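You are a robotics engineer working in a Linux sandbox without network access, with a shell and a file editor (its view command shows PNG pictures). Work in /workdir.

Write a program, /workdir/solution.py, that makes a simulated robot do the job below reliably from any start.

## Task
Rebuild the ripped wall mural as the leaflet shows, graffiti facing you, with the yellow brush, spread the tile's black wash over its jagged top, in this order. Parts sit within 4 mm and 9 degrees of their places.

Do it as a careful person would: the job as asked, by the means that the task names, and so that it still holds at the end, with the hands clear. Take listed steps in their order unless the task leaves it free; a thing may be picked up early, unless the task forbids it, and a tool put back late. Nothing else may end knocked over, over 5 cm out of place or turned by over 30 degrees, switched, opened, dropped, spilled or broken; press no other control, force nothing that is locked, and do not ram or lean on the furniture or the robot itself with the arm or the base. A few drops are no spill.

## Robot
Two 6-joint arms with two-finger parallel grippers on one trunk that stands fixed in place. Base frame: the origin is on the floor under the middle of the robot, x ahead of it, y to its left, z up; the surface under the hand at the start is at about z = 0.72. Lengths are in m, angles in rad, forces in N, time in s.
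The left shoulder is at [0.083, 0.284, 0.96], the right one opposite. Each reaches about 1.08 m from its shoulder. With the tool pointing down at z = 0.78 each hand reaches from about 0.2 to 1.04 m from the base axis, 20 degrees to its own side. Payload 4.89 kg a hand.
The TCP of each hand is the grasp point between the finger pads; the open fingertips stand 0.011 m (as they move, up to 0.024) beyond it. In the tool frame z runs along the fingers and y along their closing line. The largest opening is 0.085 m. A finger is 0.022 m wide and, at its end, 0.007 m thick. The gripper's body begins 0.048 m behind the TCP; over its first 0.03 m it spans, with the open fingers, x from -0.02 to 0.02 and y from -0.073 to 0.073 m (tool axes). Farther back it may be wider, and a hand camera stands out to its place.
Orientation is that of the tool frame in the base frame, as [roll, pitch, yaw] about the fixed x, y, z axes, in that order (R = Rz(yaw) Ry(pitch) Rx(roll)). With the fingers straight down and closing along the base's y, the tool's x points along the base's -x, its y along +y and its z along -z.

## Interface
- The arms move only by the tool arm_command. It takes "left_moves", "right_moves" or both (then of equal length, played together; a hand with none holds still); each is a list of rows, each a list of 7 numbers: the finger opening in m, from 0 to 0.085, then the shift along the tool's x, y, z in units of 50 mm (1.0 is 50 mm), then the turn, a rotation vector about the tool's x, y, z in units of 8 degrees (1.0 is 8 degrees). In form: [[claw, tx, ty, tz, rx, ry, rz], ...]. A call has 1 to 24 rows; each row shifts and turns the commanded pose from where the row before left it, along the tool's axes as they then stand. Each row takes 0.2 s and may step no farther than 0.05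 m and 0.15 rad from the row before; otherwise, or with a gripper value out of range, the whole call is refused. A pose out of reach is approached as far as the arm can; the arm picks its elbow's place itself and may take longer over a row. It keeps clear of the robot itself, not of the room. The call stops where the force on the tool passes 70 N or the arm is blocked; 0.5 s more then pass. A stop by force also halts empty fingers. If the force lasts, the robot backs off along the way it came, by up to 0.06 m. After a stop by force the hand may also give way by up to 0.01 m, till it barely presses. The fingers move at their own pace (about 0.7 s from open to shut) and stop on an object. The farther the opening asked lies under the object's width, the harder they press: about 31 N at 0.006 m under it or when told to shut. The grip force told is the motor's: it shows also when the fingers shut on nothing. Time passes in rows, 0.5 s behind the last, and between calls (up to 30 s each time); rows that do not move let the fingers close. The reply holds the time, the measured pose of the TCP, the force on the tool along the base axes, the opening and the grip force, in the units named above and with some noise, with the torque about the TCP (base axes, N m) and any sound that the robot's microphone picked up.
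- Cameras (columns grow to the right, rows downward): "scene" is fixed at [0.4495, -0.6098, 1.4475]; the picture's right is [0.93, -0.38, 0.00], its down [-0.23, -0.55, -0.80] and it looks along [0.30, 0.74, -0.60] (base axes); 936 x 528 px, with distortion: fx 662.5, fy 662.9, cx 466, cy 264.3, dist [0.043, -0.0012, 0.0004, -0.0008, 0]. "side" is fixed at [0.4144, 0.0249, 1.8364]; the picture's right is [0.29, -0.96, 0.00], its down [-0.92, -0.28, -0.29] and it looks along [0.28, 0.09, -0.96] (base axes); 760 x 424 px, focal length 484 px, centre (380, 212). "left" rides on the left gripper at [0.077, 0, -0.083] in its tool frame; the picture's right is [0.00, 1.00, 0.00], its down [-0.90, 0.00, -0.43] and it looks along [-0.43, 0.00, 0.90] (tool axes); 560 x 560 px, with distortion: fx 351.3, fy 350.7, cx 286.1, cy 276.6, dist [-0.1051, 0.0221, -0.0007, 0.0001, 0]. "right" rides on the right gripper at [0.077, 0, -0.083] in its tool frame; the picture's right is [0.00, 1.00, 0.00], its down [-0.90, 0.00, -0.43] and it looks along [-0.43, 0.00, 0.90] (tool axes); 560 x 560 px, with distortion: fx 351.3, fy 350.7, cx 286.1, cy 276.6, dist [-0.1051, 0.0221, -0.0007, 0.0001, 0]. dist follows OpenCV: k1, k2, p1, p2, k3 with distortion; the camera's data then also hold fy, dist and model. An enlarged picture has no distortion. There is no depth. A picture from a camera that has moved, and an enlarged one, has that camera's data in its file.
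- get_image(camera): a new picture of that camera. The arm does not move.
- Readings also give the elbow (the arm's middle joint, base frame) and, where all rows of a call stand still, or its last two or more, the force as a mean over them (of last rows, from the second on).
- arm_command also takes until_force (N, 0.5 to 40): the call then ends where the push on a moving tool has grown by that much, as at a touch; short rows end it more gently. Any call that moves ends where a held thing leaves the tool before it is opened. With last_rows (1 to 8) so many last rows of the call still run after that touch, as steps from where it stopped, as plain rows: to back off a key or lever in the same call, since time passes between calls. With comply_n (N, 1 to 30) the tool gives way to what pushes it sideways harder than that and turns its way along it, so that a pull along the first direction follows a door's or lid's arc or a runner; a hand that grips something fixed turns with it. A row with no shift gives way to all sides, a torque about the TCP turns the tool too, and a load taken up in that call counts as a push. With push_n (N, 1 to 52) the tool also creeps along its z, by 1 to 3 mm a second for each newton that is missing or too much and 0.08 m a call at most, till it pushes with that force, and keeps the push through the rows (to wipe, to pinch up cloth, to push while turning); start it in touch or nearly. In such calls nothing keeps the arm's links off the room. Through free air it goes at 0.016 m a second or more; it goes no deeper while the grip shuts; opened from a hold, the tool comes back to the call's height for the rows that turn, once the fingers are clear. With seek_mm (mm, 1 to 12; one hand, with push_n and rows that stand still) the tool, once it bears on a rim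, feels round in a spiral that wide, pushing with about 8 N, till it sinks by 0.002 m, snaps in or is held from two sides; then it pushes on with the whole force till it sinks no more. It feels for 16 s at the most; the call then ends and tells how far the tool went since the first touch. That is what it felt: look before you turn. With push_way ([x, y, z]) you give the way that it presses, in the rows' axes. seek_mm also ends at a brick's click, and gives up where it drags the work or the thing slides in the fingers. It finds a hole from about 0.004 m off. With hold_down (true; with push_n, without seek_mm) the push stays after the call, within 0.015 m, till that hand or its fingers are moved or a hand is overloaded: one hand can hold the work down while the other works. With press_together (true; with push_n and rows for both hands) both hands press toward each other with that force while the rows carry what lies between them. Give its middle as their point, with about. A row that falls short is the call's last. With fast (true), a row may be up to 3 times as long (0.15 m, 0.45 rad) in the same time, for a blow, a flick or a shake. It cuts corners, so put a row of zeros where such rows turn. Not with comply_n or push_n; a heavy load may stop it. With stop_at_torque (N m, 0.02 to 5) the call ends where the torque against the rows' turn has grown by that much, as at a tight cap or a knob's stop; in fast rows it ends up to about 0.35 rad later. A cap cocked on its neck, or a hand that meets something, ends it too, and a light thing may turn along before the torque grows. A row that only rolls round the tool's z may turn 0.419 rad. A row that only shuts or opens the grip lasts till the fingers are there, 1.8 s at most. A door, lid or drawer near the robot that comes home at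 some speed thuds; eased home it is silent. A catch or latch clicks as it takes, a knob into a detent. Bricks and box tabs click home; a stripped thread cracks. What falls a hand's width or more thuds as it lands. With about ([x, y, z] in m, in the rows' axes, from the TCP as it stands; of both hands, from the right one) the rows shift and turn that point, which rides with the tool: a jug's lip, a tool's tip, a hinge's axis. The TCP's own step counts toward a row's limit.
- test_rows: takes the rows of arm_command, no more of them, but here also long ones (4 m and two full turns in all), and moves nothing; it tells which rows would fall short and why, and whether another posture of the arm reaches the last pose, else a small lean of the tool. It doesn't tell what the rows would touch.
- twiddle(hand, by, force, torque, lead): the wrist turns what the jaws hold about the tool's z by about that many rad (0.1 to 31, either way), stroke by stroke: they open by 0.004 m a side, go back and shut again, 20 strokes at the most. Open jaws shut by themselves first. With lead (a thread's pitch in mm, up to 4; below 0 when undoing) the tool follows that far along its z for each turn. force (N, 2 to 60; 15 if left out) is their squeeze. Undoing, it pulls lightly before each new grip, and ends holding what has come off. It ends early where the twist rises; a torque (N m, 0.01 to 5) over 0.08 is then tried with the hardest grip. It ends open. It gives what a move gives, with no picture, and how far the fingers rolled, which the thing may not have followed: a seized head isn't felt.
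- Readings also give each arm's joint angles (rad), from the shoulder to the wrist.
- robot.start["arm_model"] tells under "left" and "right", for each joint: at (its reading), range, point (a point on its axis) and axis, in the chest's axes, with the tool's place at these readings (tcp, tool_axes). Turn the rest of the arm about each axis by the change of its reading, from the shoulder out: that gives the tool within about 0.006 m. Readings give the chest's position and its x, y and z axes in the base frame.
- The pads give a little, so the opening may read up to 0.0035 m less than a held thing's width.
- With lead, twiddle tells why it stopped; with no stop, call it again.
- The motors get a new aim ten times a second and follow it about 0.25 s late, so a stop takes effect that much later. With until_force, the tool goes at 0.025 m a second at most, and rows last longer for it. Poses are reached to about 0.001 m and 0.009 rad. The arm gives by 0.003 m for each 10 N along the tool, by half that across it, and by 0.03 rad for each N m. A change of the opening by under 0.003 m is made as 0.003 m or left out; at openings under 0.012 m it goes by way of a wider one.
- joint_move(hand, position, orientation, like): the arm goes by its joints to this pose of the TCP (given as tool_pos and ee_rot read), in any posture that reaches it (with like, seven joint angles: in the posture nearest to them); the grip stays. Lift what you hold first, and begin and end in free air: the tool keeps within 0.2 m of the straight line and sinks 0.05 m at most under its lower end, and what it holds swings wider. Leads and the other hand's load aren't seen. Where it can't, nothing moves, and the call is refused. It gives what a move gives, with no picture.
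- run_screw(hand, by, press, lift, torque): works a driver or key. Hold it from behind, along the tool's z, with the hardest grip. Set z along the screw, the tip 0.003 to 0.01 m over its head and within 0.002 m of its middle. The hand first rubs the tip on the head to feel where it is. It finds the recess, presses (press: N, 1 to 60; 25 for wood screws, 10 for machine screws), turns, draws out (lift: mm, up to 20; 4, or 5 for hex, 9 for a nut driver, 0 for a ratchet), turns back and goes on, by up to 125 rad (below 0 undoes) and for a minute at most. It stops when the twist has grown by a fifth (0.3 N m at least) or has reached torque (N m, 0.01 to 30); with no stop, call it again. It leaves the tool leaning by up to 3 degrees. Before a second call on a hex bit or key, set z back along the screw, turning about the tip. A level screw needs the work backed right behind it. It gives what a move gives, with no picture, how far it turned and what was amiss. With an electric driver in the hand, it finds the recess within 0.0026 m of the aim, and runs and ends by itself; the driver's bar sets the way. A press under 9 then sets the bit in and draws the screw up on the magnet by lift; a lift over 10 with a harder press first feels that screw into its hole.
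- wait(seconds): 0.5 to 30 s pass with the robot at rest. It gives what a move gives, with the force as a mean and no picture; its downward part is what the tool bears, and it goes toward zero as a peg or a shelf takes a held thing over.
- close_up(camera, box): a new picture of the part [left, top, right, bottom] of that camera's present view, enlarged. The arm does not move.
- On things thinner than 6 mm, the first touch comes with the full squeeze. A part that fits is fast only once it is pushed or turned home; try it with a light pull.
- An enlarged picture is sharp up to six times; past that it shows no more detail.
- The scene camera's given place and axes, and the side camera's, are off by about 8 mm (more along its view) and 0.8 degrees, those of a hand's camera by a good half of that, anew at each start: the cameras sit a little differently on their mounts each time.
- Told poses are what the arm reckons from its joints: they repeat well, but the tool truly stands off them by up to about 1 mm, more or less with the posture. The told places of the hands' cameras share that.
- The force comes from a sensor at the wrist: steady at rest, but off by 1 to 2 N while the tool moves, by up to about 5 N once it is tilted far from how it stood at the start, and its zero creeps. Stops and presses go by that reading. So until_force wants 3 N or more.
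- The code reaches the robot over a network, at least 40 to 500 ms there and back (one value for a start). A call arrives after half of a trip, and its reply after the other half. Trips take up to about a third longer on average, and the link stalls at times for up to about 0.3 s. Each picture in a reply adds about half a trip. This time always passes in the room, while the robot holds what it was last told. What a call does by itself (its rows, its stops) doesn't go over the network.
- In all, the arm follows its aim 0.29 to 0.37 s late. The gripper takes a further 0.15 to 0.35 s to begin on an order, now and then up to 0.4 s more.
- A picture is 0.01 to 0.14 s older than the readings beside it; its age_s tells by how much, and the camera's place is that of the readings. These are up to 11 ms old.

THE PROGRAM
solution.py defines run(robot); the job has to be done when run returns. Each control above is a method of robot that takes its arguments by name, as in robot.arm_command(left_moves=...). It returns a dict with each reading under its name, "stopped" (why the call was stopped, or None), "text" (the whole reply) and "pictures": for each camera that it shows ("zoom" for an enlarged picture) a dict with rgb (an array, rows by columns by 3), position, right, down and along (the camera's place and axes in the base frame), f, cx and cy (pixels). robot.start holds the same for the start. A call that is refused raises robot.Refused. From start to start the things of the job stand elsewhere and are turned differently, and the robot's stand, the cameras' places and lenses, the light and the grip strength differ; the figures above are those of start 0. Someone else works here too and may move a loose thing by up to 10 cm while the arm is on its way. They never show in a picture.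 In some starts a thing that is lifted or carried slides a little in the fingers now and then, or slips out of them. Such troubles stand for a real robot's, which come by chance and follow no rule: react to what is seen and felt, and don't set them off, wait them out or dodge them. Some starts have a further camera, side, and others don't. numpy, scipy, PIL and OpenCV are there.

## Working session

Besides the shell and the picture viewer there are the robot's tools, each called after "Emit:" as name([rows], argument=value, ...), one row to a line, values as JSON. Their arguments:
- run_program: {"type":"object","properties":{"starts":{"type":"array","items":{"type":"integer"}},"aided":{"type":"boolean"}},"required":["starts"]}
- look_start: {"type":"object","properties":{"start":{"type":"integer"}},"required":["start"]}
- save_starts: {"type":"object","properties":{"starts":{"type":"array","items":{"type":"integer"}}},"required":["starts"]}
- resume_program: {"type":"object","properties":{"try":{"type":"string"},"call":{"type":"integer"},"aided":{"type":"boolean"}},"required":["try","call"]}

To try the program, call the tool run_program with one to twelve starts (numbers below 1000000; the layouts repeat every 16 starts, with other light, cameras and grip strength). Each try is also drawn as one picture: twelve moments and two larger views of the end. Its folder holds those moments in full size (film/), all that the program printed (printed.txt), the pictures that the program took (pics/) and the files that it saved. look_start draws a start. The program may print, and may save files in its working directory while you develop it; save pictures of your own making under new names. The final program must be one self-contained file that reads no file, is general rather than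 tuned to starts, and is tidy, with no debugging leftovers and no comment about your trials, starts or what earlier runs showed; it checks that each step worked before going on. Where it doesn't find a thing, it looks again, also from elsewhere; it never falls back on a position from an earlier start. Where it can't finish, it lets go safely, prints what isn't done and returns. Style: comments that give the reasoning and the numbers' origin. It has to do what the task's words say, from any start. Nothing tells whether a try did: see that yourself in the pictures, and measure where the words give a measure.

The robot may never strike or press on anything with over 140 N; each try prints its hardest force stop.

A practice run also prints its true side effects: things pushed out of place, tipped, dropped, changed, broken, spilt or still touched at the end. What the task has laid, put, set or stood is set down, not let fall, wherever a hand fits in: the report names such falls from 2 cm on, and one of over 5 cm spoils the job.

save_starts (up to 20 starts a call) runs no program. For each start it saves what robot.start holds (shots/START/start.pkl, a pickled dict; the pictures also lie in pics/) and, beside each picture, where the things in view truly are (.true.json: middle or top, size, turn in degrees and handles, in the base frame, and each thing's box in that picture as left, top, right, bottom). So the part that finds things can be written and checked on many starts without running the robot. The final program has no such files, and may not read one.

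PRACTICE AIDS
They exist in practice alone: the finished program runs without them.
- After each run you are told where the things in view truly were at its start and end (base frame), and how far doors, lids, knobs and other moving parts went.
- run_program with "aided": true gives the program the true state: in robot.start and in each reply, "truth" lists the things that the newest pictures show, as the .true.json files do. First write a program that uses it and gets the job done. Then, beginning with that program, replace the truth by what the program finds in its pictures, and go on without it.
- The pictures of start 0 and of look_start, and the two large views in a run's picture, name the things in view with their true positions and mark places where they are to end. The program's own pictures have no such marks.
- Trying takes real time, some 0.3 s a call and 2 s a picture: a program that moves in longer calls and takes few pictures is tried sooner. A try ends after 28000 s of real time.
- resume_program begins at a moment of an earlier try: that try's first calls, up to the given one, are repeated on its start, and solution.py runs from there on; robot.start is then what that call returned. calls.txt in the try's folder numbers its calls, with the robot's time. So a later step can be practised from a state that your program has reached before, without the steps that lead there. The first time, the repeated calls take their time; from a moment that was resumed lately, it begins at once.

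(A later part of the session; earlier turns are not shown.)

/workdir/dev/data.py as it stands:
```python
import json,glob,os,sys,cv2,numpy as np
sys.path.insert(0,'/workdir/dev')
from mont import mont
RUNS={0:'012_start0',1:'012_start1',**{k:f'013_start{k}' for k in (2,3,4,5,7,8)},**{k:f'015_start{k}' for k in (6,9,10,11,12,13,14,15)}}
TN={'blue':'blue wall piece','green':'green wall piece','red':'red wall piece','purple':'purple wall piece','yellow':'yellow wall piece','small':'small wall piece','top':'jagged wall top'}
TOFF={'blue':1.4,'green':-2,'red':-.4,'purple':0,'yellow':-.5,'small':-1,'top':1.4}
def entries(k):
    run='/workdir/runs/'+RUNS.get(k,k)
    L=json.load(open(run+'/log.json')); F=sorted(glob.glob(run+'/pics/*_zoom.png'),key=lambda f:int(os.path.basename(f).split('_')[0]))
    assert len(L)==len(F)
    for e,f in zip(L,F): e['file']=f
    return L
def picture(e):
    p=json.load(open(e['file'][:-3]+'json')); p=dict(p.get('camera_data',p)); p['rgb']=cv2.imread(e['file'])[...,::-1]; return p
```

```bash
cd /workdir && ls dev && cat dev/p1_geo.py dev/p2_kit.py
```

```text
ba1.py
ba2.py
cal
chk.py
data.py
env.py
ex1.py
ex2.py
ex3.py
ex4.py
ex5.py
ex_grip.py
ex_paint.py
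faces.pkl
grips.py
lib0.py
m1.py
mont.py
old
p1_geo.py
p2_kit.py
p3_view.py
p4_hand.py
p5_find.py
paintmap.py
seg1.py
show.py
start0lit.py
t_bare.py
t_brush.py
t_brush0.py
t_cal.py
t_clutter.py
t_find.py
t_hover.py
t_inhand.py
t_like.py
t_mural.py
t_plan.py
t_rect.py
t_rect2.py
t_rect3.py
t_wall.py
truthjob.py
wallacc.pkl
"""Rebuild the ripped mural on its four rods, then brush the black wash over its jagged top."""
from collections import namedtuple
from itertools import compress, islice, product

import cv2
import numpy as np
from scipy.optimize import least_squares
from scipy.spatial import ConvexHull
from scipy.spatial.transform import Rotation

MM = 0.001
DEG = np.pi / 180
UP = np.array([0.0, 0.0, 1.0])


# ---------------------------------------------------------------- frames and boxes

class Trouble(Exception):
    """A step did not work; the caller may try it another way."""


def frame(turn=(0, 0, 0), at=(0, 0, 0)):
    """4 x 4 pose from a rotation (vector or matrix) and a position."""
    pose = np.eye(4)
    pose[:3, :3] = turn if np.ndim(turn) == 2 else cv2.Rodrigues(np.array(turn, float))[0]
    pose[:3, 3] = at
    return pose


def flat(x, y, z, yaw):
    return frame((0, 0, yaw), (x, y, z))


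def moved(pose, by):
    """The pose (or poses) shifted along the base axes."""
    pose = pose.copy()
    pose[..., :3, 3] += by
    return pose


def apply(pose, points):
    return np.asarray(points) @ pose[:3, :3].T + pose[:3, 3]


def heading(pose):
    return np.arctan2(pose[1, 0], pose[0, 0])


def rotvec(matrix):
    return Rotation.from_matrix(matrix).as_rotvec()


def wrap(angle):
    return (angle + np.pi) % (2 * np.pi) - np.pi


inv = np.linalg.inv
norm = np.linalg.norm
DOWN = frame((0, np.pi, 0))  # fingers down, closing along y, camera towards the robot

Box = namedtuple('Box', 'pose half')


def span_box(pose, xs, ys, zs):
    spans = np.array([xs, ys, zs], float)
    return Box(pose @ frame(at=spans.mean(1)), np.abs(spans[:, 1] - spans[:, 0]) / 2)


def corners(box):
    return apply(box.pose, np.array(list(product((-1, 1), repeat=3))) * box.half)


def bounds(poses, halves):
    """Lowest and highest base coordinates of boxes."""
    extent = (np.abs(poses[..., :3, :3]) @ halves[..., None])[..., 0]
    return poses[..., :3, 3] - extent, poses[..., :3, 3] + extent


FAR = 0.03  # gaps wider than this need not be told apart


def box_gaps(poses, halves, obstacles):
    """Smallest gap to the obstacles for each of N sets of K boxes (poses: N x K x 4 x 4).

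    The gap of two boxes is their widest parting along the 15 separating axes: never more than
    their true distance, and negative where they overlap."""
    gaps = np.full(len(poses), FAR)
    if not len(poses) or not obstacles:
        return gaps
    (low, high), (lows, highs) = bounds(poses, halves), bounds(*map(np.array, zip(*obstacles)))
    about = ((lows < high.max((0, 1)) + FAR) & (highs > low.min((0, 1)) - FAR)).all(1)
    for box in compress(obstacles, about):
        local = (poses[..., :3, 3] - box.pose[:3, 3]) @ box.pose[:3, :3]
        near = norm(np.maximum(np.abs(local) - box.half, 0), axis=-1) - norm(halves, axis=-1) < FAR
        n, k = np.nonzero(near)
        if not len(n):
            continue
        own = poses[n, k, :3, :3].transpose(0, 2, 1) @ box.pose[:3, :3]
        other = np.broadcast_to(np.eye(3), own.shape)
        axes = np.concatenate([own, other, np.cross(own[:, :, None], other[:, None]).reshape(-1, 9, 3)], 1)
        length = norm(axes, axis=-1)
        parting = (np.abs(axes @ local[n, k, :, None])[..., 0] - np.abs(axes) @ box.half
                   - (np.abs(axes @ own.transpose(0, 2, 1)) @ halves[k, :, None])[..., 0])
        np.minimum.at(gaps, n, np.where(length > 0.01, parting / np.maximum(length, 0.01), -1).max(1))
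    return gaps


def blend(a, b, turns=0, least=1):
    """Poses on the straight way from a to b, without a. The tool's lean from the vertical and its
    yaw change evenly; turns (-1, 0, 1) chooses the way round."""
    ends = []
    for pose in (a, b):
        axis = np.cross(-UP, pose[:3, 2])
        lean = axis / max(norm(axis), 1e-12) * np.arctan2(norm(axis), -pose[2, 2])
        ends.append(np.r_[pose[:3, 3], lean, heading(frame(-lean) @ pose @ DOWN)])
    change = ends[1] - ends[0]
    change[6] = wrap(change[6]) + 2 * np.pi * turns
    # 0.14 rad a row stays under the interface's 0.15.
    n = int(np.ceil(max(norm(change[:3]) / 0.02, (norm(change[3:6]) + abs(change[6])) / 0.14, least)))
    return np.array([frame(v[3:6], v[:3]) @ frame((0, 0, v[6])) @ DOWN
                     for v in ends[0] + np.outer(np.arange(1, n + 1) / n, change)])


# ---------------------------------------------------------------- the kit
# Shapes are measured in enlarged pictures of the kit, in mm. Plate and pieces share one convention:
# x runs along the wall to the viewer's right, y away from the viewer, z up.

TABLE = 0.72
PLATE_SIZE = np.array([234, 88, 20]) * MM  # its frame lies in the middle of its top
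SCREWS = np.array([(x, y, 0.5) for x in (-103, 103) for y in (-30, 30)]) * MM
RODS = np.array([(-63, 0, 100), (-21, 0, 105), (21, 0, 102), (63, 0, 119.5)]) * MM  # their tips
THICK = 34 * MM
HOLE = 2.6 * MM  # radius

# The finished wall from the front, in cells of 4 mm; the bottom row lies on the plate.
MURAL = """
 .........................
 ...............+#+#+......
 .....##+....#++##++#+.......
 ....+#+#++###.+#+++.#........
 ...#+#++#++++#+++++++#........
 ...#.+##+.+..+#++.+#+#+.......
 ...++#+#+++#+++#+#+##+#...........
 ...#+++#+###+++#+##.#+++..............
 ...++.++#+##+##+##..+#+#...............
 ...+#..##.#++.##+#+++##+.......+.....+.
 ....#.+#.+#+...++.####+.......++.+..++..
 ....+#+.+#++......+##+#+......+..+++PPP.
 .....+#+++++.......+++++.........PPPPPPP
 RRRRRR.....yyyyy.......yyyyyy...PPPPPPPP
 RRRRRRRR..YYYYYYYYY#YYYYYYYYYy.PPPPPPPPP
 R+.R+.RRRyYYYYYY#YY##YY#YYYYYY.PPPP+PPPP
 R.....+RRYYYYYYY#y#yy#y#YYYYYY+PPPP..PPP
 R.....+RRYYYYYYY#yyyyyy#YYYYYY+PP+....+P
 R+...+RRRYYYYY#yyyy++yyyy#YYYYyPPP...PPP
 RRR.+RRRRyYYYYYyyy#OO#yy+YYYYYyPPP.+.PPP
 RRRRRRRRRyYYYYY+y+OOOOyy#YYYYY+PPPPPPPPP
 RRRRRRRR+.YYYy+yy+OOOOyyy#YYYy.PPPPPPPPP
 RRRRRRR+BB+yYYY#yy#OO#yy#YYYYGy++PPPPPPP
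 RRRRRR+BBBBBBB+#yyyyyyyyGGGGGGGGG++PPPP+
BBRRRRBBBBBBBBBB#+#yyyy#y#GGGGGGGGGGGGGGGG
BBBBBBBBBBBBBBBBBB#y#+yGGGGGGGGGG..GGGGGGG
BBBB+BB+BB+BBBBBBBB#GG#GGGGGGGG++..++GGGGG
BBBB.BB.BB.BBBBBBBBBBGGGGGGGGG+..YY..GGGGG
BBB+..+.++.+BBBBBBBBBGGGGGGGGGG+.YY.GGGGGG
BBB.........BBBBBBBBBGGGGGGGGGGG....GGGGGG
BBB+........BBBBBBBBBGGGGGGGGGG+.++.GGGGGG
BBBBBBBBBBBBBBBBBBBBBBGGGGGGGGGGGGGGGGGGGG
BBBBBBBBBBBBBBBBBBBBBBGGGGGGGGGGGGGGGGGGGG
""".strip('\n').split('\n')
# Brightness, warmth and tint (see CHANNELS) of each paint, less those of bare plaster.
PAINTS = {'.': (0, 0, 0), '+': (-0.4, 0, 0), '#': (-0.8, 0, 0), 'R': (-0.6, 1.1, -1.1), 'B': (-0.4, -1.5, -0.1),
          'G': (-0.7, -0.3, 1.4), 'Y': (-0.2, 1.3, 1.1), 'y': (-0.1, 0.5, 0.6), 'P': (-0.4, -0.5, -1.5),
          'O': (-0.5, 1.5, 0.4)}

# Points on a top face's rim, the rim's direction and outward normal there, and how far each is trusted.
Outline = namedtuple('Outline', 'points tangents normals weights')


def trace(ring, up=UP, weights=1.0, step=2.5 * MM):
    """Outline of a closed line that has the face on its left, seen from `up`; one weight for each side."""
    rows = []
    for a, b, weight in zip(ring, np.roll(ring, -1, 0), np.broadcast_to(weights, len(ring))):
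        n, normal = max(1, round(norm(b - a) / step)), np.cross(b - a, up)
        rows += [(a + (b - a) * (i + 0.5) / n, (b - a) / norm(b - a), normal / norm(normal), weight) for i in range(n)]
    return Outline(*map(np.array, zip(*rows)))


def oblong(length, width):
    ring = np.array([(-1, -1, 0), (1, -1, 0), (1, 1, 0), (-1, 1, 0)]) * (length / 2, width / 2, 0)
    return trace(ring, step=length / 30)


class Thing:
    """A loose thing, with the corners of the box around it in its own frame."""

    def __init__(self, name, low, high):
        self.name, self.low, self.high = name, np.array(low) * MM, np.array(high) * MM
        self.middle, self.size = (self.low + self.high) / 2, self.high - self.low

    def box(self, pose):
        return Box(pose @ frame(at=self.middle), self.size / 2)


TILE = Thing('tile', (-48, -48, -8), (48, 48, 0))
BRUSH = Thing('brush', (-95, -8, -8), (95, 8, 8))  # x runs along it to the bristles
HANDLE = np.array([-94.5, 33.5]) * MM  # its yellow part
# The brush's rest in the frame of the brush that lies on it: a board and four posts.
REST = [((-69.5, 50.5), (-22, 22), (-24, -18))] + [
    ((x - 6, x + 6), (8 * side, 22 * side), (-24, 0)) for x in (-59.5, 40.5) for side in (-1, 1)]


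class Piece(Thing):
    """A slab of wall. Its frame lies at its foot, midway between its holes and between its faces."""

    def __init__(self, name, seat, holes, shape, drilled_through=True):
        shape = np.insert(np.array(shape, float), 1, 0, axis=1)  # anticlockwise from the front
        super().__init__(name, shape.min(0) - (0, THICK / 2 / MM, 0), shape.max(0) + (0, THICK / 2 / MM, 0))
        self.shape, self.holes, self.drilled_through = shape * MM, np.array(holes) * MM, drilled_through
        self.seat = frame(at=np.array([seat[0], 0, seat[1]]) * MM)
        self.rim = trace(self.shape, (0, -1, 0), step=0.5 * MM)
        cells = [(np.array([4 * c - 82, 0, 4 * r + 2]) * MM - self.seat[:3, 3], PAINTS[paint])
                 for r, row in enumerate(MURAL[::-1]) for c, paint in enumerate(row) if paint != ' ']
        contour = np.float32(self.shape[:, ::2] / MM)
        cells = [(at - (0, THICK / 2, 0), paint) for at, paint in cells
                 if cv2.pointPolygonTest(contour, tuple(at[::2] / MM), True) > 1.5]
        self.cells, self.paints = map(np.array, zip(*cells))
        # It may lie on either face, or stand on any side of its hull that has its middle above it.
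        self.rests = [frame((a, 0, 0), (0, 0, THICK / 2)) for a in (-np.pi / 2, np.pi / 2)]
        hull = self.shape[ConvexHull(self.shape[:, ::2]).vertices]
        for a, b in zip(hull, np.roll(hull, -1, 0)):
            turn = frame((0, np.arctan2(b[2] - a[2], b[0] - a[0]), 0))
            a, middle, b = apply(turn, [a, self.middle, b])
            if a[0] + 2 * MM < middle[0] < b[0] - 2 * MM:
                self.rests.append(moved(turn, -UP * a[2]))
        self.rests.sort(key=lambda rest: -rest[2, 2])  # upright first

    def level_at(self, x, side=1):
        """Height of the top (side 1) or of the underside (side -1) at x."""
        points = self.rim.points[self.rim.normals[:, 2] * side > 0.45]
        return np.interp(x, *points[np.argsort(points[:, 0]), ::2].T)

    def outline(self, up=UP):
        """The rim of whichever side is on top when `up`, in the piece's frame, points upward."""
        half = np.array([0, THICK / 2, 0])
        if abs(up[1]) > 0.7:
            return trace((self.shape + half * np.sign(up[1]))[::-1 if up[1] > 0 else 1], up)
        sides = np.roll(self.shape, -1, 0) - self.shape
        sides /= norm(sides, axis=1)[:, None]
        on_top = np.cross(sides, (0, -1, 0)) @ up > 0.55
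        first = np.argmax(on_top & ~np.roll(on_top, 1))
        index = (first + np.arange(on_top.sum() + 1)) % len(sides)
        # A rounded end draws no sharp line, so an end counts by the angle of its corner.
        start, end = (norm(np.cross(sides[i], sides[i - 1])) ** 4 for i in index[[0, -1]])
        chain, ones = self.shape[index], np.ones(len(index) - 1)
        parts = [trace(np.r_[chain + half, chain[::-1] - half], up, np.r_[ones, end, ones, start])]
        if up[2] < -0.7 or up[2] > 0.7 and self.drilled_through:
            side, angles = np.sign(up[2]), np.linspace(2 * np.pi, 0, 12, endpoint=False)
            for x in self.holes:  # black on white: the surest edges of all
                xs = x + HOLE * np.cos(angles)
                parts.append(trace(np.c_[xs, side * HOLE * np.sin(angles), self.level_at(xs, side)], up, 2.0))
        return Outline(*map(np.concatenate, zip(*parts)))


# In the leaflet's order: name, place on the plate (x, z), holes (x), corners of the front face (x, z).
PIECES = [
    Piece('blue piece', (-42, 0), (-21, 21),
          [(-44, 0), (47, 0), (41, 21), (35.6, 42), (19, 45), (0, 37), (-23, 44.5), (-41.3, 37.5)]),
    Piece('green piece', (42, 0), (-21, 21),
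          [(-37, 0), (43, 0), (41, 37.5), (17.5, 45.3), (0, 36.7), (-28, 46.7), (-47.6, 42)]),
    Piece('red piece', (-63, 38), (0,), [(-19.5, 0), (-2, 6), (18.5, 0), (14.9, 41.7), (-18, 41.7)]),
    Piece('purple piece', (63, 38), (0,), [(-20, 0), (-3, 7), (20.5, 0), (17.8, 41.7), (-15.6, 41.7)]),
    Piece('yellow piece', (0, 38), (-21, 21),
          [(-44, 0), (-22, 6.5), (-6, 4), (14, 8.5), (41.5, 0), (46.6, 41.7), (-47.7, 41.7)]),
    Piece('small piece', (63, 80), (0,), [(-19, 0), (17.5, 0), (15.1, 18.5), (5, 24.5), (-7, 24.5), (-19.2, 30.5)]),
    Piece('jagged top', (-21, 80), (-42, 0, 42),
          [(-58.5, 0), (62.3, 0), (62, 25), (59, 38), (35, 51), (-17, 52), (-28, 56), (-40, 52), (-58.7, 52)],
          drilled_through=False),
]
```

```bash
cd /workdir && cat dev/p3_view.py dev/p4_hand.py
```

```text
# ---------------------------------------------------------------- pictures

# The hand camera's axes (right, down, along) and place in the tool frame, as the interface gives them.
MOUNT = frame(np.array([[0, 1, 0], [-0.9029, 0, -0.4299], [-0.4299, 0, 0.9029]]).T, (0.077, 0, -0.083))
# Light multiplies colours, so they are kept as logarithms: brightness, warmth (red over blue), and tint
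# (green over both others), which hardly changes between lamp light and daylight.
CHANNELS = np.array([[1 / 3, 1, -1], [1 / 3, 0, 2], [1 / 3, -1, -1]], np.float32)


class View:
    """An enlarged (hence undistorted) picture from a hand camera."""

    def __init__(self, picture, hand):
        self.f = picture['f']
        # The interface counts pixels from the picture's corner, arrays from the first pixel's middle.
        self.centre = np.array([picture['cx'], picture['cy']]) - 0.5
        axes = np.array([picture[k] for k in ('right', 'down', 'along')]).T
        self.told = frame(Rotation.from_matrix(axes).as_matrix(), picture['position'])
        self.hand = hand
        # Blur and an offset of 6 grey levels keep the grain of dark parts down.
        self.image = np.log(blur(np.asarray(picture['rgb'], np.float32), 1) + 6) @ CHANNELS
        hidden = np.zeros(self.image.shape[:2], np.uint8)
        for box in finger_boxes(hand.width):
            cv2.fillConvexPoly(hidden, self.hull(Box(hand.pose @ box.pose, box.half)), 1)
        self.image[hidden > 0] = np.nan

    @property
    def pose(self):
        return self.told @ self.hand.mount_error

    @property
    def eye(self):
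        return self.pose[:3, 3]

    def project(self, points):
        local = apply(inv(self.pose), points)
        return local[..., :2] / np.maximum(local[..., 2:], 0.01) * self.f + self.centre

    def hull(self, box):
        return cv2.convexHull(self.project(corners(box)).round().astype(np.int32))

    def at_height(self, pixels, z):
        plane = (np.asarray(pixels, float) - self.centre) / self.f
        rays = np.concatenate([plane, np.ones_like(plane[..., :1])], -1) @ self.pose[:3, :3].T
        return self.eye + rays * (z - self.eye[2]) / rays[..., 2:]

    def sample(self, points, image=None):
        """The picture's values at a 2-d array of points; NaN outside it and behind the fingers."""
        pixels = self.project(points).astype(np.float32)
        return cv2.remap(self.image if image is None else image, pixels, None, cv2.INTER_LINEAR,
                         borderMode=cv2.BORDER_CONSTANT, borderValue=(np.nan,) * 3)


def blur(image, sigma):
    return cv2.GaussianBlur(image, (0, 0), sigma)


def grid(xs, ys, z):
    """Points on a level plane, as an array of rows (y) by columns (x)."""
    x, y = np.meshgrid(xs, ys)
    return np.stack([x, y, np.broadcast_to(z, x.shape)], -1)


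def edge_strength(step, shaded=False):
    """0 to 1 for the change of colour (last axis) across 2 mm, going outward from a top face.

    Unless the hand shades them, tops catch the light and are brighter than what lies around, so a step the
    other way counts little. Shadows' soft rims stay under 0.1, tops' edges reach 0.3 to 1."""
    light, warmth, tint = np.moveaxis(step, -1, 0)
    size = np.maximum(-light, (1 if shaded else 0.4) * light) ** 2 + (warmth ** 2 + tint ** 2) / 4
    return size / (size + 0.15 ** 2)


CELL = 2 * MM


def rectangles(views, area, size, z, play=2 * MM):
    """Level rectangles of this size (give or take `play` at each end) and height, the clearest first,
    as (score, pose). The area is ((x from, x to), (y from, y to))."""
    xs, ys = (np.arange(a, b, CELL) for a, b in area)
    turns = np.arange(0, 180, 7.5)
    # How well each cell shows an edge that faces each of 48 ways: the mean of the views that see it.
    facing, count = np.zeros((48, len(ys), len(xs)), np.float32), np.zeros((len(ys), len(xs)), np.float32)
    for view in views:
        plan = view.sample(grid(xs, ys, z), blur(view.image, 0.4 * CELL * view.f / (view.eye[2] - z)))
        seen = np.isfinite(blur(plan[..., 0], 0.5))
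        dx, dy = (cv2.Sobel(plan, -1, *way)[seen] / 5 for way in ((1, 0), (0, 1)))
        count += seen
        for edges, angle in zip(facing, np.float32(np.r_[turns, turns + 180] * DEG)):
            edges[seen] += edge_strength(dx * np.cos(angle) + dy * np.sin(angle))
    facing /= np.maximum(count, 1)
    scores = []
    for i, turn in enumerate(turns):
        sides = []
        for k in range(4):
            normal = (turn + 90 * k) * DEG
            out, along = np.array([np.cos(normal), np.sin(normal)]), np.array([-np.sin(normal), np.cos(normal)])
            edge = facing[(i + 12 * k) % 48]
            line = sum(shifted(edge, along * t * size[1 - k % 2] / CELL) for t in np.linspace(-0.4, 0.4, 7)) / 7
            slack = np.linspace(-1, 1, 3) * CELL / 2 if k % 2 else np.linspace(-play, play, 5)
            sides.append(np.max([shifted(line, out * (size[k % 2] / 2 + s) / CELL) for s in slack], 0))
        scores.append(np.prod(sides, 0) ** 0.25)  # all four sides have to be there
    best, which = np.max(scores, 0), np.argmax(scores, 0)
    peaks = np.argwhere((best == cv2.dilate(best, np.ones((11, 11), np.uint8))) & (best > 0.2))
    found = [(best[r, c], flat(xs[c], ys[r], z, turns[which[r, c]] * DEG)) for r, c in peaks]
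    return sorted(found, key=lambda f: -f[0])


def shifted(image, by):
    return cv2.warpAffine(image, np.array([[1, 0, -by[0]], [0, 1, -by[1]]]), image.shape[::-1])


# Ways in which a thing may be off, each as shift and turn; a turn of 1 rad is weighed like a shift of 20 mm.
ALONG, ABOUT = np.eye(6)[:3], np.eye(6)[3:] / 0.02
ON_A_LEVEL = np.array([ALONG[0], ALONG[1], ABOUT[2]])


def settle(views, outline, pose, reaches=(6, 3, 1.5, 1.5), ways=ON_A_LEVEL, shaded=False):
    """Move an outline in the given ways till it lies on the edges in the views, seeking them within
    each of the reaches (mm) in turn.

    Returns the pose and, from 0 to 1, how much of the outline has an edge under it."""
    views = [v for v in views if np.isfinite(v.sample(apply(pose, outline.points)[None])).mean() > 0.3]
    if not views:
        return pose, 0.0
    for reach in reaches:
        points = apply(pose, outline.points)
        tangents, normals = outline.tangents @ pose[:3, :3].T, outline.normals @ pose[:3, :3].T
        across = np.arange(-reach - 0.5, reach + 0.6, 0.25) * MM
        colours = np.array([v.sample(points[:, None] + normals[:, None] * across[:, None]) for v in views])
        steps, across = colours[:, :, 4:] - colours[:, :, :-4], across[2:-2]
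        # Of the steps along each line, prefer the sharp and the near.
        strength = edge_strength(1.5 * np.nan_to_num(steps), shaded)
        pull = strength ** 2 * np.sqrt(norm(np.nan_to_num(steps), axis=-1)) * np.exp(-(across / (reach * MM)) ** 2)
        pick = pull.argmax(-1)
        offset = across[pick].ravel()
        strength = np.take_along_axis(strength, pick[..., None], -1).ravel()
        trust = (np.isfinite(steps[:, :, np.abs(across) <= MM]).all((2, 3)) * outline.weights).ravel()
        # A camera sees an edge move only across the plane through the edge and itself.
        planes = np.cross(tangents, points - np.array([v.eye for v in views])[:, None])
        planes /= (planes * normals).sum(-1, keepdims=True)
        centre = points.mean(0)
        rows = np.concatenate([planes, np.cross(points - centre, planes)], -1).reshape(-1, 6) @ ways.T
        change = np.zeros(len(ways))
        for _ in range(4):
            weight = strength * trust / (1 + ((offset - rows @ change) / (0.4 * reach * MM)) ** 2)
            change = np.linalg.solve(rows.T @ (rows * weight[:, None]) + 0.3 * np.eye(len(ways)),
                                     rows.T @ (weight * offset))
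        twist = change @ ways
        pose = frame(twist[3:], centre + twist[:3]) @ frame(at=-centre) @ pose
    near = np.exp(-((offset - rows @ change) / (1.2 * MM)) ** 2)
    return pose, float((strength * trust) @ near / max(trust.sum(), outline.weights.sum() / 3))


def likeness(view, piece, pose):
    """How well the view shows this piece's share of the mural where the pose puts it: a correlation, which
    is blind to the light's strength and colour. None if the face is out of sight or seen too flat."""
    cells = apply(pose, piece.cells)
    sight = view.eye - cells.mean(0)
    if -sight @ pose[:3, 1] < 0.2 * norm(sight):
        return None
    spread = np.array([(x, 0, z) for x in (-1.3, 0, 1.3) for z in (-1.3, 0, 1.3)]) * MM @ pose[:3, :3].T
    seen = view.sample(cells[:, None] + spread).mean(1)
    known = np.isfinite(seen[:, 0])
    if known.mean() < 0.8:
        return None
    a, b = (v[known] - v[known].mean(0) for v in (seen, piece.paints))
    return float((a * b).sum() / (norm(a) * norm(b) + 1e-9))


def screws_in(view, base, reach):
    """(number, pixel) of the plate's screws that show within `reach` of where they are expected."""
    step = 0.25 * MM
    span = np.arange(-reach - 8 * MM, reach + 8 * MM, step)
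    radius = np.hypot(*np.meshgrid(*[np.arange(-30, 31) * step] * 2))
    head, ring = (m.astype(np.float32) / m.sum() for m in (radius < 3.5 * MM, (radius > 5 * MM) & (radius < 7.5 * MM)))
    found = []
    for i, screw in enumerate(apply(base, SCREWS)):
        points = screw + grid(span, span, 0)
        warmth = view.sample(points)[..., 1]
        # Steel is grey and the wood around it warm: their warmth differs by 0.4 and more.
        around = cv2.filter2D(np.nan_to_num(warmth), -1, ring)
        contrast = (around - cv2.filter2D(np.nan_to_num(warmth, nan=3), -1, head))[30:-30, 30:-30]
        r, c = np.unravel_index(contrast.argmax(), contrast.shape)
        drop = around[r + 30, c + 30] - warmth[r:r + 61, c:c + 61]
        if contrast[r, c] < 0.2 or not np.isfinite(drop).all():
            continue
        grey = np.clip(drop / contrast[r, c] * 2 - 0.5, 0, 1)
        inside = grey * (radius < 5.5 * MM)
        if 0.75 < inside.sum() * step ** 2 / (np.pi * (4 * MM) ** 2) < 1.25 and grey[radius > 5.5 * MM].mean() < 0.06:
            found.append((i, view.project(np.tensordot(inside, points[r:r + 61, c:c + 61], 2) / inside.sum())))
    return found


def adjust(base, sightings, hands):
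    """Fit the plate's place and each camera's seat on its mount to the screws seen: (view, number, pixel).

    The interface puts a camera within about 5 mm and half a degree of its told place; that holds the fit
    where the views don't. A screw is placed to about 0.3 mm, the arm's own error included."""
    def misfit(x):
        for hand, error in zip(hands, x[3:].reshape(-1, 6)):
            hand.mount_error = frame(error[3:] * 0.5 * DEG, error[:3] * 5 * MM)
        screws = apply(base @ flat(*x[:2] * MM, 0, x[2] * DEG), SCREWS)
        off = np.array([v.at_height(pixel, screws[i, 2]) - screws[i] for v, i, pixel in sightings])
        return np.r_[off[:, :2].ravel() / (0.3 * MM), x[3:]]

    fit = least_squares(misfit, np.zeros(3 + 6 * len(hands)), loss='soft_l1', f_scale=2)
    typical = np.median(np.abs(misfit(fit.x)[:2 * len(sightings)])) * 0.3 * MM
    return base @ flat(*fit.x[:2] * MM, 0, fit.x[2] * DEG), typical


# ---------------------------------------------------------------- arms

def finger_reach(opening):
    """How far the fingertips stand beyond the TCP: the fingers swing on 57 mm links, which takes
    them from the given 11 mm (open) to 24 mm (shut)."""
    return 11 * MM + 57 * MM * (np.sqrt(1 - (opening / 2 / (57 * MM) - 0.093) ** 2) - 0.758)


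def finger_boxes(opening):
    """The fingers, their links and the palm in the tool frame: sizes from the interface, and from pictures
    of the gripper where it gives none."""
    tip, y = finger_reach(opening), opening / 2
    spans = [((-0.020, 0.020), (-0.073, 0.073), (-0.078, -0.048))]
    for side in (-1, 1):
        spans += [((-0.011, 0.011), (side * y, side * (y + 0.011)), (tip - 0.038, tip)),
                  ((-0.018, 0.018), (side * y, side * (y + 0.033)), (-0.048, tip - 0.036))]
    return [span_box(np.eye(4), *span) for span in spans]


WRIST_BOXES = [span_box(np.eye(4), *span) for span in (
    ((-0.040, 0.040), (-0.045, 0.045), (-0.190, -0.078)),  # the gripper's body
    ((0.057, 0.099), (-0.020, 0.020), (-0.125, -0.073)),  # the camera
    ((0.040, 0.085), (-0.012, 0.012), (-0.160, -0.110)))]  # its bracket


class Hand:
    """One arm: what it reaches, how it moves and what its camera sees."""

    SLACK = 5 * MM  # reach kept in hand, so that the elbow never locks straight
    ROLL = 2.98  # the last joint ends at 3.054 rad

    def __init__(self, robot, side):
        self.robot, self.side = robot, side
        self.mount_error = np.eye(4)
        self.opening = 0.085
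        self.load = None  # Box in the tool frame
        self.note(robot.start)
        self.aim = self.pose
        self.lens = robot.start['pictures'][side]
        # Link lengths from the arm's model. Shoulder, elbow and first wrist joint turn in one upright
        # plane; the wrist centre lies a fixed way beside it.
        model = robot.start['arm_model'][side]
        points = np.array(model['point']) + robot.start['chest position']
        across, link = np.array(model['axis'][1]), np.array(model['axis'][5])
        self.root = points[0]
        wrist = points[5] + link * (link @ (points[6] - points[5]))
        self.beside = (wrist - self.root) @ across
        self.link = norm(wrist - points[5])
        self.tool_length = norm(np.array(model['tcp']) + robot.start['chest position'] - wrist)
        self.span = sum(norm(np.cross(points[j] - points[i], across)) for i, j in ((1, 3), (3, 4)))

    def note(self, reply):
        self.reply = reply
        turn = Rotation.from_euler('xyz', reply[self.side + '_ee_rot']).as_matrix()
        self.pose = frame(turn, reply[self.side + '_tool_pos'])
        self.width = reply[self.side + '_gripper_width']
        self.force = np.array(reply[self.side + '_contact_force'])

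    # -- reach and clearance

    def posture(self, poses):
        """For N tool poses: spare reach, the last joint's angle, and the frames (x ahead, y across)
        of the forearm's end and of the wrist centre."""
        z = poses[:, :3, 2]
        wrist = poses[:, :3, 3] - self.tool_length * z
        out = wrist - self.root
        bearing = (np.arctan2(out[:, 1], out[:, 0])
                   - np.arcsin(np.clip(self.beside / norm(out[:, :2], axis=1), -1, 1)))
        across = np.stack([-np.sin(bearing), np.cos(bearing), 0 * bearing], 1)
        link = np.cross(z, across)
        sine = norm(link, axis=1)
        link /= sine[:, None]
        forearm = wrist - self.link * link - self.beside * across
        # A tool within 25 degrees of the wrist's axis is next to the singular posture.
        slack = np.where(sine > 0.42, self.span - norm(forearm - self.root, axis=1), -1)
        roll = np.arctan2((poses[:, :3, 1] * link).sum(1), -(poses[:, :3, 0] * link).sum(1))
        frames = np.tile(np.eye(4), (len(poses), 2, 1, 1))
        frames[:, :, :3, :3] = np.stack([link, across, np.cross(link, across)], 2)[:, None]
        frames[:, 0, :3, 3], frames[:, 1, :3, 3] = forearm, wrist
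        return slack, roll, frames

    def reaches(self, poses):
        slack, roll, _ = self.posture(poses)
        return (slack >= self.SLACK) & (np.abs(roll) <= self.ROLL)

    def clearance(self, poses, obstacles, opening, load=None):
        parts = finger_boxes(opening) + WRIST_BOXES + ([load] if load else [])
        joints = self.posture(poses)[2]
        joints[:, 1, :3, 3] -= joints[:, 1, :3, 0] * self.link / 2
        placed = np.concatenate([poses[:, None] @ np.array([b.pose for b in parts]), joints], 1)
        halves = [b.half for b in parts] + [(0.045, 0.058, 0.045), (0.105, 0.06, 0.06)]  # wrist housings
        return box_gaps(placed, np.array(halves), obstacles)

    def pulled_in(self, poses):
        """The poses, each drawn towards the shoulder as far as it lies out of reach."""
        for _ in range(4):
            lack = np.clip(self.SLACK - self.posture(poses)[0], 0, 0.05)
            inward = (self.root - poses[:, :3, 3]) * (1, 1, 0)
            poses = moved(poses, inward * (1.1 * lack / norm(inward, axis=1))[:, None])
        return poses

    def route(self, start, goal, obstacles, opening, load=None):
        """The lowest way from start to goal that keeps the arm and its load clear, or None."""
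        ends = np.array([start, goal])
        tight = self.clearance(ends, obstacles, opening, load) - MM
        level = ends[:, 2, 3].max()
        for back, rise, turns in product((0, 0.12), (None, 0, 0.05, 0.1, 0.16), (0, -1, 1)):
            a, b = (moved(p, UP * (0 if rise is None else level + rise - p[2, 3])) for p in ends)
            middle = blend(a, b, turns, least=20 if back else 1)
            middle[:, 0, 3] -= back * np.sin(np.arange(1, len(middle) + 1) / len(middle) * np.pi)
            way = self.pulled_in(np.concatenate([[start], blend(start, a), middle, blend(b, goal)]))
            slack, roll, _ = self.posture(way)
            if slack.min() < 0 or np.abs(np.unwrap(roll)).max() > self.ROLL + 0.05:
                continue
            # 14 mm covers the corners that the arm cuts. Only right above a tight start or goal is less allowed.
            aside = norm(way[:, None, :2, 3] - ends[:, :2, 3], axis=2)
            needed = np.minimum(14 * MM, (tight + 0.3 * aside).min(1))
            if (self.clearance(way, obstacles, opening, load) >= needed).all():
                return way[1:]
        return None

    # -- motion

    def play(self, poses, **options):
        """Run through the poses, one a row; True if nothing stopped the arm.

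        The arm drops steps under half a millimetre or a quarter degree but remembers them, so rows
        are counted from the pose last asked for, not from the one measured."""
        for first in range(0, len(poses), 24):
            rows, before = [], self.aim
            for pose in poses[first:first + 24]:
                step, before = inv(before) @ pose, pose
                rows.append([float(v) for v in (self.opening, *step[:3, 3] / 0.05,
                                                *rotvec(step[:3, :3]) / (8 * DEG))])
            self.note(self.robot.arm_command(**{self.side + '_moves': rows}, **options))
            off = inv(before) @ self.pose
            # The arm follows about two rows late, and a stop leaves its attitude as it was asked for.
            askew = norm(rotvec(off[:3, :3])) > 0.025 + norm(rotvec(step[:3, :3])) / 4
            if self.reply['stopped'] or askew or norm(off[:3, 3]) > 8 * MM + norm(step[:3, 3]) / 4:
                self.aim = self.pose if askew else frame(before[:3, :3], self.pose[:3, 3])
                return False
            self.aim = before
        return True

    def travel(self, goal, obstacles):
        """Go to the goal by a clear way; False if there is none."""
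        self.aim = frame(self.aim[:3, :3], self.pose[:3, 3])
        way = self.route(self.aim, goal, obstacles, max(self.opening, self.width), self.load)
        if way is None:
            return False
        # Keep of the finely checked way only as many poses as the rows' limits need.
        kept = [self.aim]
        for pose, following in zip(way, way[1:]):
            step = inv(kept[-1]) @ following
            if norm(step[:3, 3]) > 0.042 or norm(rotvec(step[:3, :3])) > 0.145:
                kept.append(pose)
        if not self.play(kept[1:] + [way[-1]] * 3):  # two still rows let it settle
            raise Trouble(f'the {self.side} hand was stopped on its way')
        return True

    def slide(self, by, step=0.015, **options):
        """Move straight, without turning, to where the tool is now plus `by`."""
        n = int(np.ceil(max(norm(by) / step, 1e-9)))
        self.aim = frame(self.aim[:3, :3], self.pose[:3, 3])
        return self.play([moved(self.aim, np.multiply(by, i / n)) for i in range(1, n + 1)], **options)

    def slide_to(self, pose, step=0.015, **options):
        return self.slide(pose[:3, 3] - self.pose[:3, 3], step, **options)

    def rise(self, by):
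        """Move straight up, giving way towards the shoulder where the reach ends."""
        self.aim = frame(self.aim[:3, :3], self.pose[:3, 3])
        return self.play(self.pulled_in(blend(self.aim, moved(self.aim, UP * by))))

    def grip(self, opening):
        self.opening = opening
        self.play([self.aim])

    def holds(self):
        """Whether something keeps the fingers from closing as far as they were told."""
        return self.width > self.opening + 1.5 * MM

    # -- looking

    def look(self, target, size):
        """A close-up that takes in `size` metres around the target, as far as the camera's field allows."""
        local = apply(inv(self.pose @ MOUNT @ self.mount_error), target)
        plane = local[:2] / local[2]
        k1, k2 = self.lens.get('dist', (0, 0))[:2]
        pixel = (plane * (1 + k1 * (plane @ plane) + k2 * (plane @ plane) ** 2) * self.lens['f']
                 + (self.lens['cx'], self.lens['cy']))
        full = np.array(self.lens['rgb'].shape[1::-1])
        half = np.clip(size / 2 / local[2] * self.lens['f'], full.min() / 12, full.min() / 2)
        pixel = np.clip(pixel, half, full - half)
        reply = self.robot.close_up(camera=self.side, box=[float(v) for v in (*pixel - half, *pixel + half)])
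        return View(reply['pictures']['zoom'], self)

    def viewpoints(self, eye, targets, obstacles):
        """Tool poses that put the camera at `eye` with the targets in sight, the handiest first."""
        poses = moved(ATTITUDES, eye - ATTITUDES[:, :3, :3] @ MOUNT[:3, 3])
        local = (np.asarray(targets) - eye) @ (poses[:, :3, :3] @ MOUNT[:3, :3])
        x, y = (local[..., :2] / np.maximum(local[..., 2:], 1e-3)).transpose(2, 0, 1)
        # The field ends 0.75 focal lengths off its axis; the fingers come in from 0.12 below it.
        poses = poses[((np.abs(x) < 0.72) & (y > -0.72) & (y < 0.12)).all(1) & self.reaches(poses)]
        poses = poses[self.clearance(poses, obstacles, self.opening) > 15 * MM]
        roll = self.posture(np.concatenate([[self.aim], poses]))[1]
        return poses[np.argsort(np.abs(roll[1:] - roll[0]) + 4 * np.arccos(np.clip(-poses[:, 2, 2], -1, 1)))]


# Attitudes tried for looking: every 15 degrees of yaw, upright or leaning in one of eight directions.
ATTITUDES = np.array([frame(lean * DEG * np.array([np.cos(way), np.sin(way), 0])) @ frame((0, 0, yaw)) @ DOWN
                      for yaw in np.arange(-180, 180, 15) * DEG for lean in (0, 10, 20, 30, 45)
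                      for way in np.arange(8 if lean else 1) * np.pi / 4])
```

```bash
cd /workdir && cat dev/p5_find.py; cat dev/env.py
```

```text
# ---------------------------------------------------------------- finding things

def guesses(views, piece, rests, area):
    """Poses in which the piece might stand or lie in the area, as (fit, pose), the best first."""
    found = []
    for rest in rests:
        outline = piece.outline(rest[2, :3])
        points = apply(rest, outline.points)
        size, middle = np.ptp(points, axis=0)[:2], (points.min(0) + points.max(0)) / 2 * (1, 1, 0)
        for _, spot in rectangles(views, area, size, TABLE + points[:, 2].mean())[:7]:
            for turn in np.arange(0, 360, 90 if np.ptp(size) < 8 * MM else 180) * DEG:
                pose, fit = settle(views, outline, flat(*spot[:2, 3], TABLE, heading(spot) + turn) @ moved(rest, -middle))
                found.append((fit, pose))
    return sorted((f for f in found if f[0] > 0.45), key=lambda f: -f[0])


def best_likeness(views, piece, pose):
    """The likeness in the view that shows it best, or None. Each view gets its own last small fit."""
    outline = piece.outline(pose[2, :3])
    facing = [v for v in views if likeness(v, piece, pose) is not None]
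    matches = [likeness(v, piece, settle([v], outline, pose, (2.5, 1.5))[0]) for v in facing]
    return max((m for m in matches if m is not None), default=None)


def shows_tile(view, pose):
    """Whether a dark pool lies here on a light ground. The two differ by more than 1 in brightness."""
    angles = np.arange(8) * np.pi / 4
    rings = np.array([10, 42])[:, None, None] * MM * np.c_[np.cos(angles), np.sin(angles), 0 * angles]
    pool, ground = view.sample(apply(pose, rings))[..., 0]
    return (ground - pool > 0.6).sum() >= 5


def tile_in(views, area):
    for _, spot in rectangles(views, area, TILE.size[:2], TABLE + TILE.size[2])[:4]:
        pose, fit = settle(views, oblong(*TILE.size[:2]), spot)
        if fit > 0.5 and any(shows_tile(v, pose) for v in views):
            return pose
    return None


def yellow(colours):
    """The handle's tint is 0.6 and more, even in a highlight; that of wood stays under 0.3."""
    return (colours[..., 1] > 0.9) & (colours[..., 2] > 0.5)


def brush_in(views, area):
    """The brush's pose, from the two ends of its yellow handle in the views that show both."""
    xs, ys = (np.arange(a, b, MM) for a, b in area)
    plan, sights = grid(xs, ys, TABLE + 0.02), []
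    for view in views:
        mask = cv2.morphologyEx(np.uint8(yellow(view.sample(plan))), cv2.MORPH_CLOSE, np.ones((5, 5), np.uint8))
        _, labels, stats, _ = cv2.connectedComponentsWithStats(mask)
        # Seen from above, the handle covers 1450 square millimetres.
        for label in np.flatnonzero(np.abs(stats[:, cv2.CC_STAT_AREA] - 1500) < 500):
            points = plan[labels == label]
            middle = points.mean(0)
            axis = np.linalg.svd(points - middle, full_matrices=False)[2][0]
            # It tapers, so its middle by area lies nearer to the bristles' end.
            ends = np.array(sorted(np.percentile((points - middle) @ axis, (0, 100)), key=lambda t: -abs(t)))
            if abs(np.ptp(ends) - np.ptp(HANDLE)) < 12 * MM:
                sights.append((view.eye, middle + ends[:, None] * axis))
    if not sights:
        return None
    typical = np.median([ends for _, ends in sights], 0)
    sights = [(eye, ends) for eye, ends in sights if norm(ends - typical, axis=1).max() < 0.02]
    if not sights:
        return None
    # Each end is the point nearest to all its rays. A faint pull to the rest's height decides where they are too few.
    ends = []
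    for i in range(2):
        rays = [(eye, (seen[i] - eye) / norm(seen[i] - eye)) for eye, seen in sights]
        across = [(eye, np.eye(3) - np.outer(ray, ray)) for eye, ray in rays] + [(UP * (TABLE + 0.024), 0.003 * np.outer(UP, UP))]
        ends.append(np.linalg.solve(sum(m for _, m in across), sum(m @ point for point, m in across)))
    x, y, z = (ends[1] - ends[0]) / norm(ends[1] - ends[0])
    return frame((0, 0, np.arctan2(y, x)), ends[1]) @ frame((0, -np.arcsin(z), 0)) @ frame(at=(-HANDLE[1], 0, 0))


def bare_table(view):
    """Mask of the picture's bare table: its largest smooth patch, as every thing has an edge all round.
    Table and soft shadows change by under 0.01 a millimetre."""
    scale = view.f / (view.eye[2] - TABLE) * MM
    soft = blur(view.image, scale)
    slope = sum((cv2.Sobel(soft, -1, *way) * scale / 8) ** 2 @ np.float32([1, 0.5, 0.5]) for way in ((1, 0), (0, 1)))
    smooth = cv2.morphologyEx(np.uint8(slope < 0.02 ** 2), cv2.MORPH_OPEN, np.ones((5, 5), np.uint8))
    _, labels, stats, _ = cv2.connectedComponentsWithStats(smooth, connectivity=4)
    largest = np.uint8(labels == 1 + np.argmax(np.r_[stats[1:, cv2.CC_STAT_AREA], 0]))
    # Growing it by 3 mm gives back the rims that the blur took, and closes over crumbs.
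    return cv2.dilate(largest, cv2.getStructuringElement(cv2.MORPH_ELLIPSE, (2 * round(3 * scale) + 1,) * 2))


def clutter(views, known, base):
    """Boxes for all that hides the table and is not one of the known boxes.

    A point is free if some camera sees bare table through it. What is left counts up to a height of 75 mm;
    but behind the plate it may be a leaflet, which leans back by 36 degrees and is 0.33 m long."""
    cell = 0.01
    xs, ys = np.arange(0.45, base[0, 3] + 0.36, cell), base[1, 3] + np.arange(-0.65, 0.65, cell)
    levels = np.arange(5, 70, 12) * MM
    bare, hidden, seen = (np.zeros((len(levels), len(ys), len(xs)), bool) for _ in range(3))
    for view in views:
        covered = np.zeros(view.image.shape[:2], np.uint8)
        for box in known:
            cv2.fillConvexPoly(covered, view.hull(Box(box.pose, box.half + 6 * MM)), 1)
        masks = np.float32(np.dstack([bare_table(view), covered, view.image[..., 0]]))
        for i, level in enumerate(levels):
            table, cover, brightness = view.sample(grid(xs, ys, TABLE + level), masks).transpose(2, 0, 1)
            bare[i] |= table > 0.5
            seen[i] |= np.isfinite(brightness)
            hidden[i] |= np.isfinite(brightness) & (cover < 0.5)
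    taken = ~bare & (hidden | ~seen)
    taken[0] = cv2.morphologyEx(np.uint8(taken[0]), cv2.MORPH_OPEN, np.ones((2, 2), np.uint8), anchor=(0, 0))
    height = np.r_[0, levels + 10 * MM][np.cumprod(taken, 0).sum(0)]
    # The table stands in a corner: where it ends on the left, or was last seen, a wall may rise.
    left = ys[bare[0].sum(1) > 5].max(initial=base[1, 3] + 0.3)
    front = xs[bare[0].sum(0) > 25].min(initial=base[0, 3] - 0.2)
    boxes = [span_box(np.eye(4), (0, 2), (left, left + 0.2), (0, 2))]
    height[:, xs < front + 0.02] = 0  # the floor, seen past the table's edge
    for y, strip in zip(ys[ys < left], height):
        changes = np.flatnonzero(np.diff(np.r_[0, strip > 0, 0]))
        across = y - cell / 2, y + cell / 2
        for a, b in changes.reshape(-1, 2):
            boxes.append(span_box(np.eye(4), (xs[a] - cell / 2, xs[b - 1] + cell / 2), across,
                                  (TABLE, TABLE + strip[a:b].max())))
            if b == len(xs) or xs[b] > max(xs[a], base[0, 3] + 0.05) + 0.09:
                foot = frame((0, 36 * DEG, 0), (max(xs[a], base[0, 3] + 0.05), 0, TABLE))
                boxes.append(span_box(foot, (0, 0.1), across, (0, 0.33)))
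    return boxes, front
import sys,time,pickle,warnings; sys.path.insert(0,'/workdir/dev')
from data import *
for _f in sorted(glob.glob('/workdir/dev/p[0-9]_*.py')): exec(compile(open(_f).read(),_f,'exec'))
class H:
    def __init__(s,side): s.side=side; s.mount_error=np.eye(4)
def hands_of(k):
    hs={s:H(s) for s in ('left','right')}
    if os.path.exists(f'/workdir/dev/cal/{k}.pkl'):
        c=pickle.load(open(f'/workdir/dev/cal/{k}.pkl','rb'))
        for s in hs: hs[s].mount_error=c[s]
        return hs,c['base']
    return hs,None
def view(e,hs):
    h=hs[e['hand']]; h.pose=np.array(e['tool']); h.width=e['width']; v=View(picture(e),h); v.e=e; return v
def true_base(E):
    t=[t for e in E for t in e['truth'] or [] if t['name']=='wash tile'][0]['centre']
    return flat(round((t[0]+.17)/.01)*.01,round((t[1]+.27)/.01)*.01,0.74,-np.pi/2)
KEY={p:p.name.split()[0] if p.name!='jagged top' else 'top' for p in PIECES}; BY={v:k for k,v in KEY.items()}
def tpose(e,name,z=None):
    t=[t for t in e['truth'] or [] if t['name']==TN[name]]
    if not t: return None
    t=t[0]
    return flat(*t['centre'][:2],0.72 if z is None else t['centre'][2]-t['size'][2]/2,t['yaw']*DEG+(np.pi if name=='top' else 0))@frame(at=(-TOFF[name]*MM,0,0))
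def diff(a,b):
    d=inv(b)@a; return np.r_[d[:3,3]*1000,rotvec(d[:3,:3])/DEG].round(1)
```

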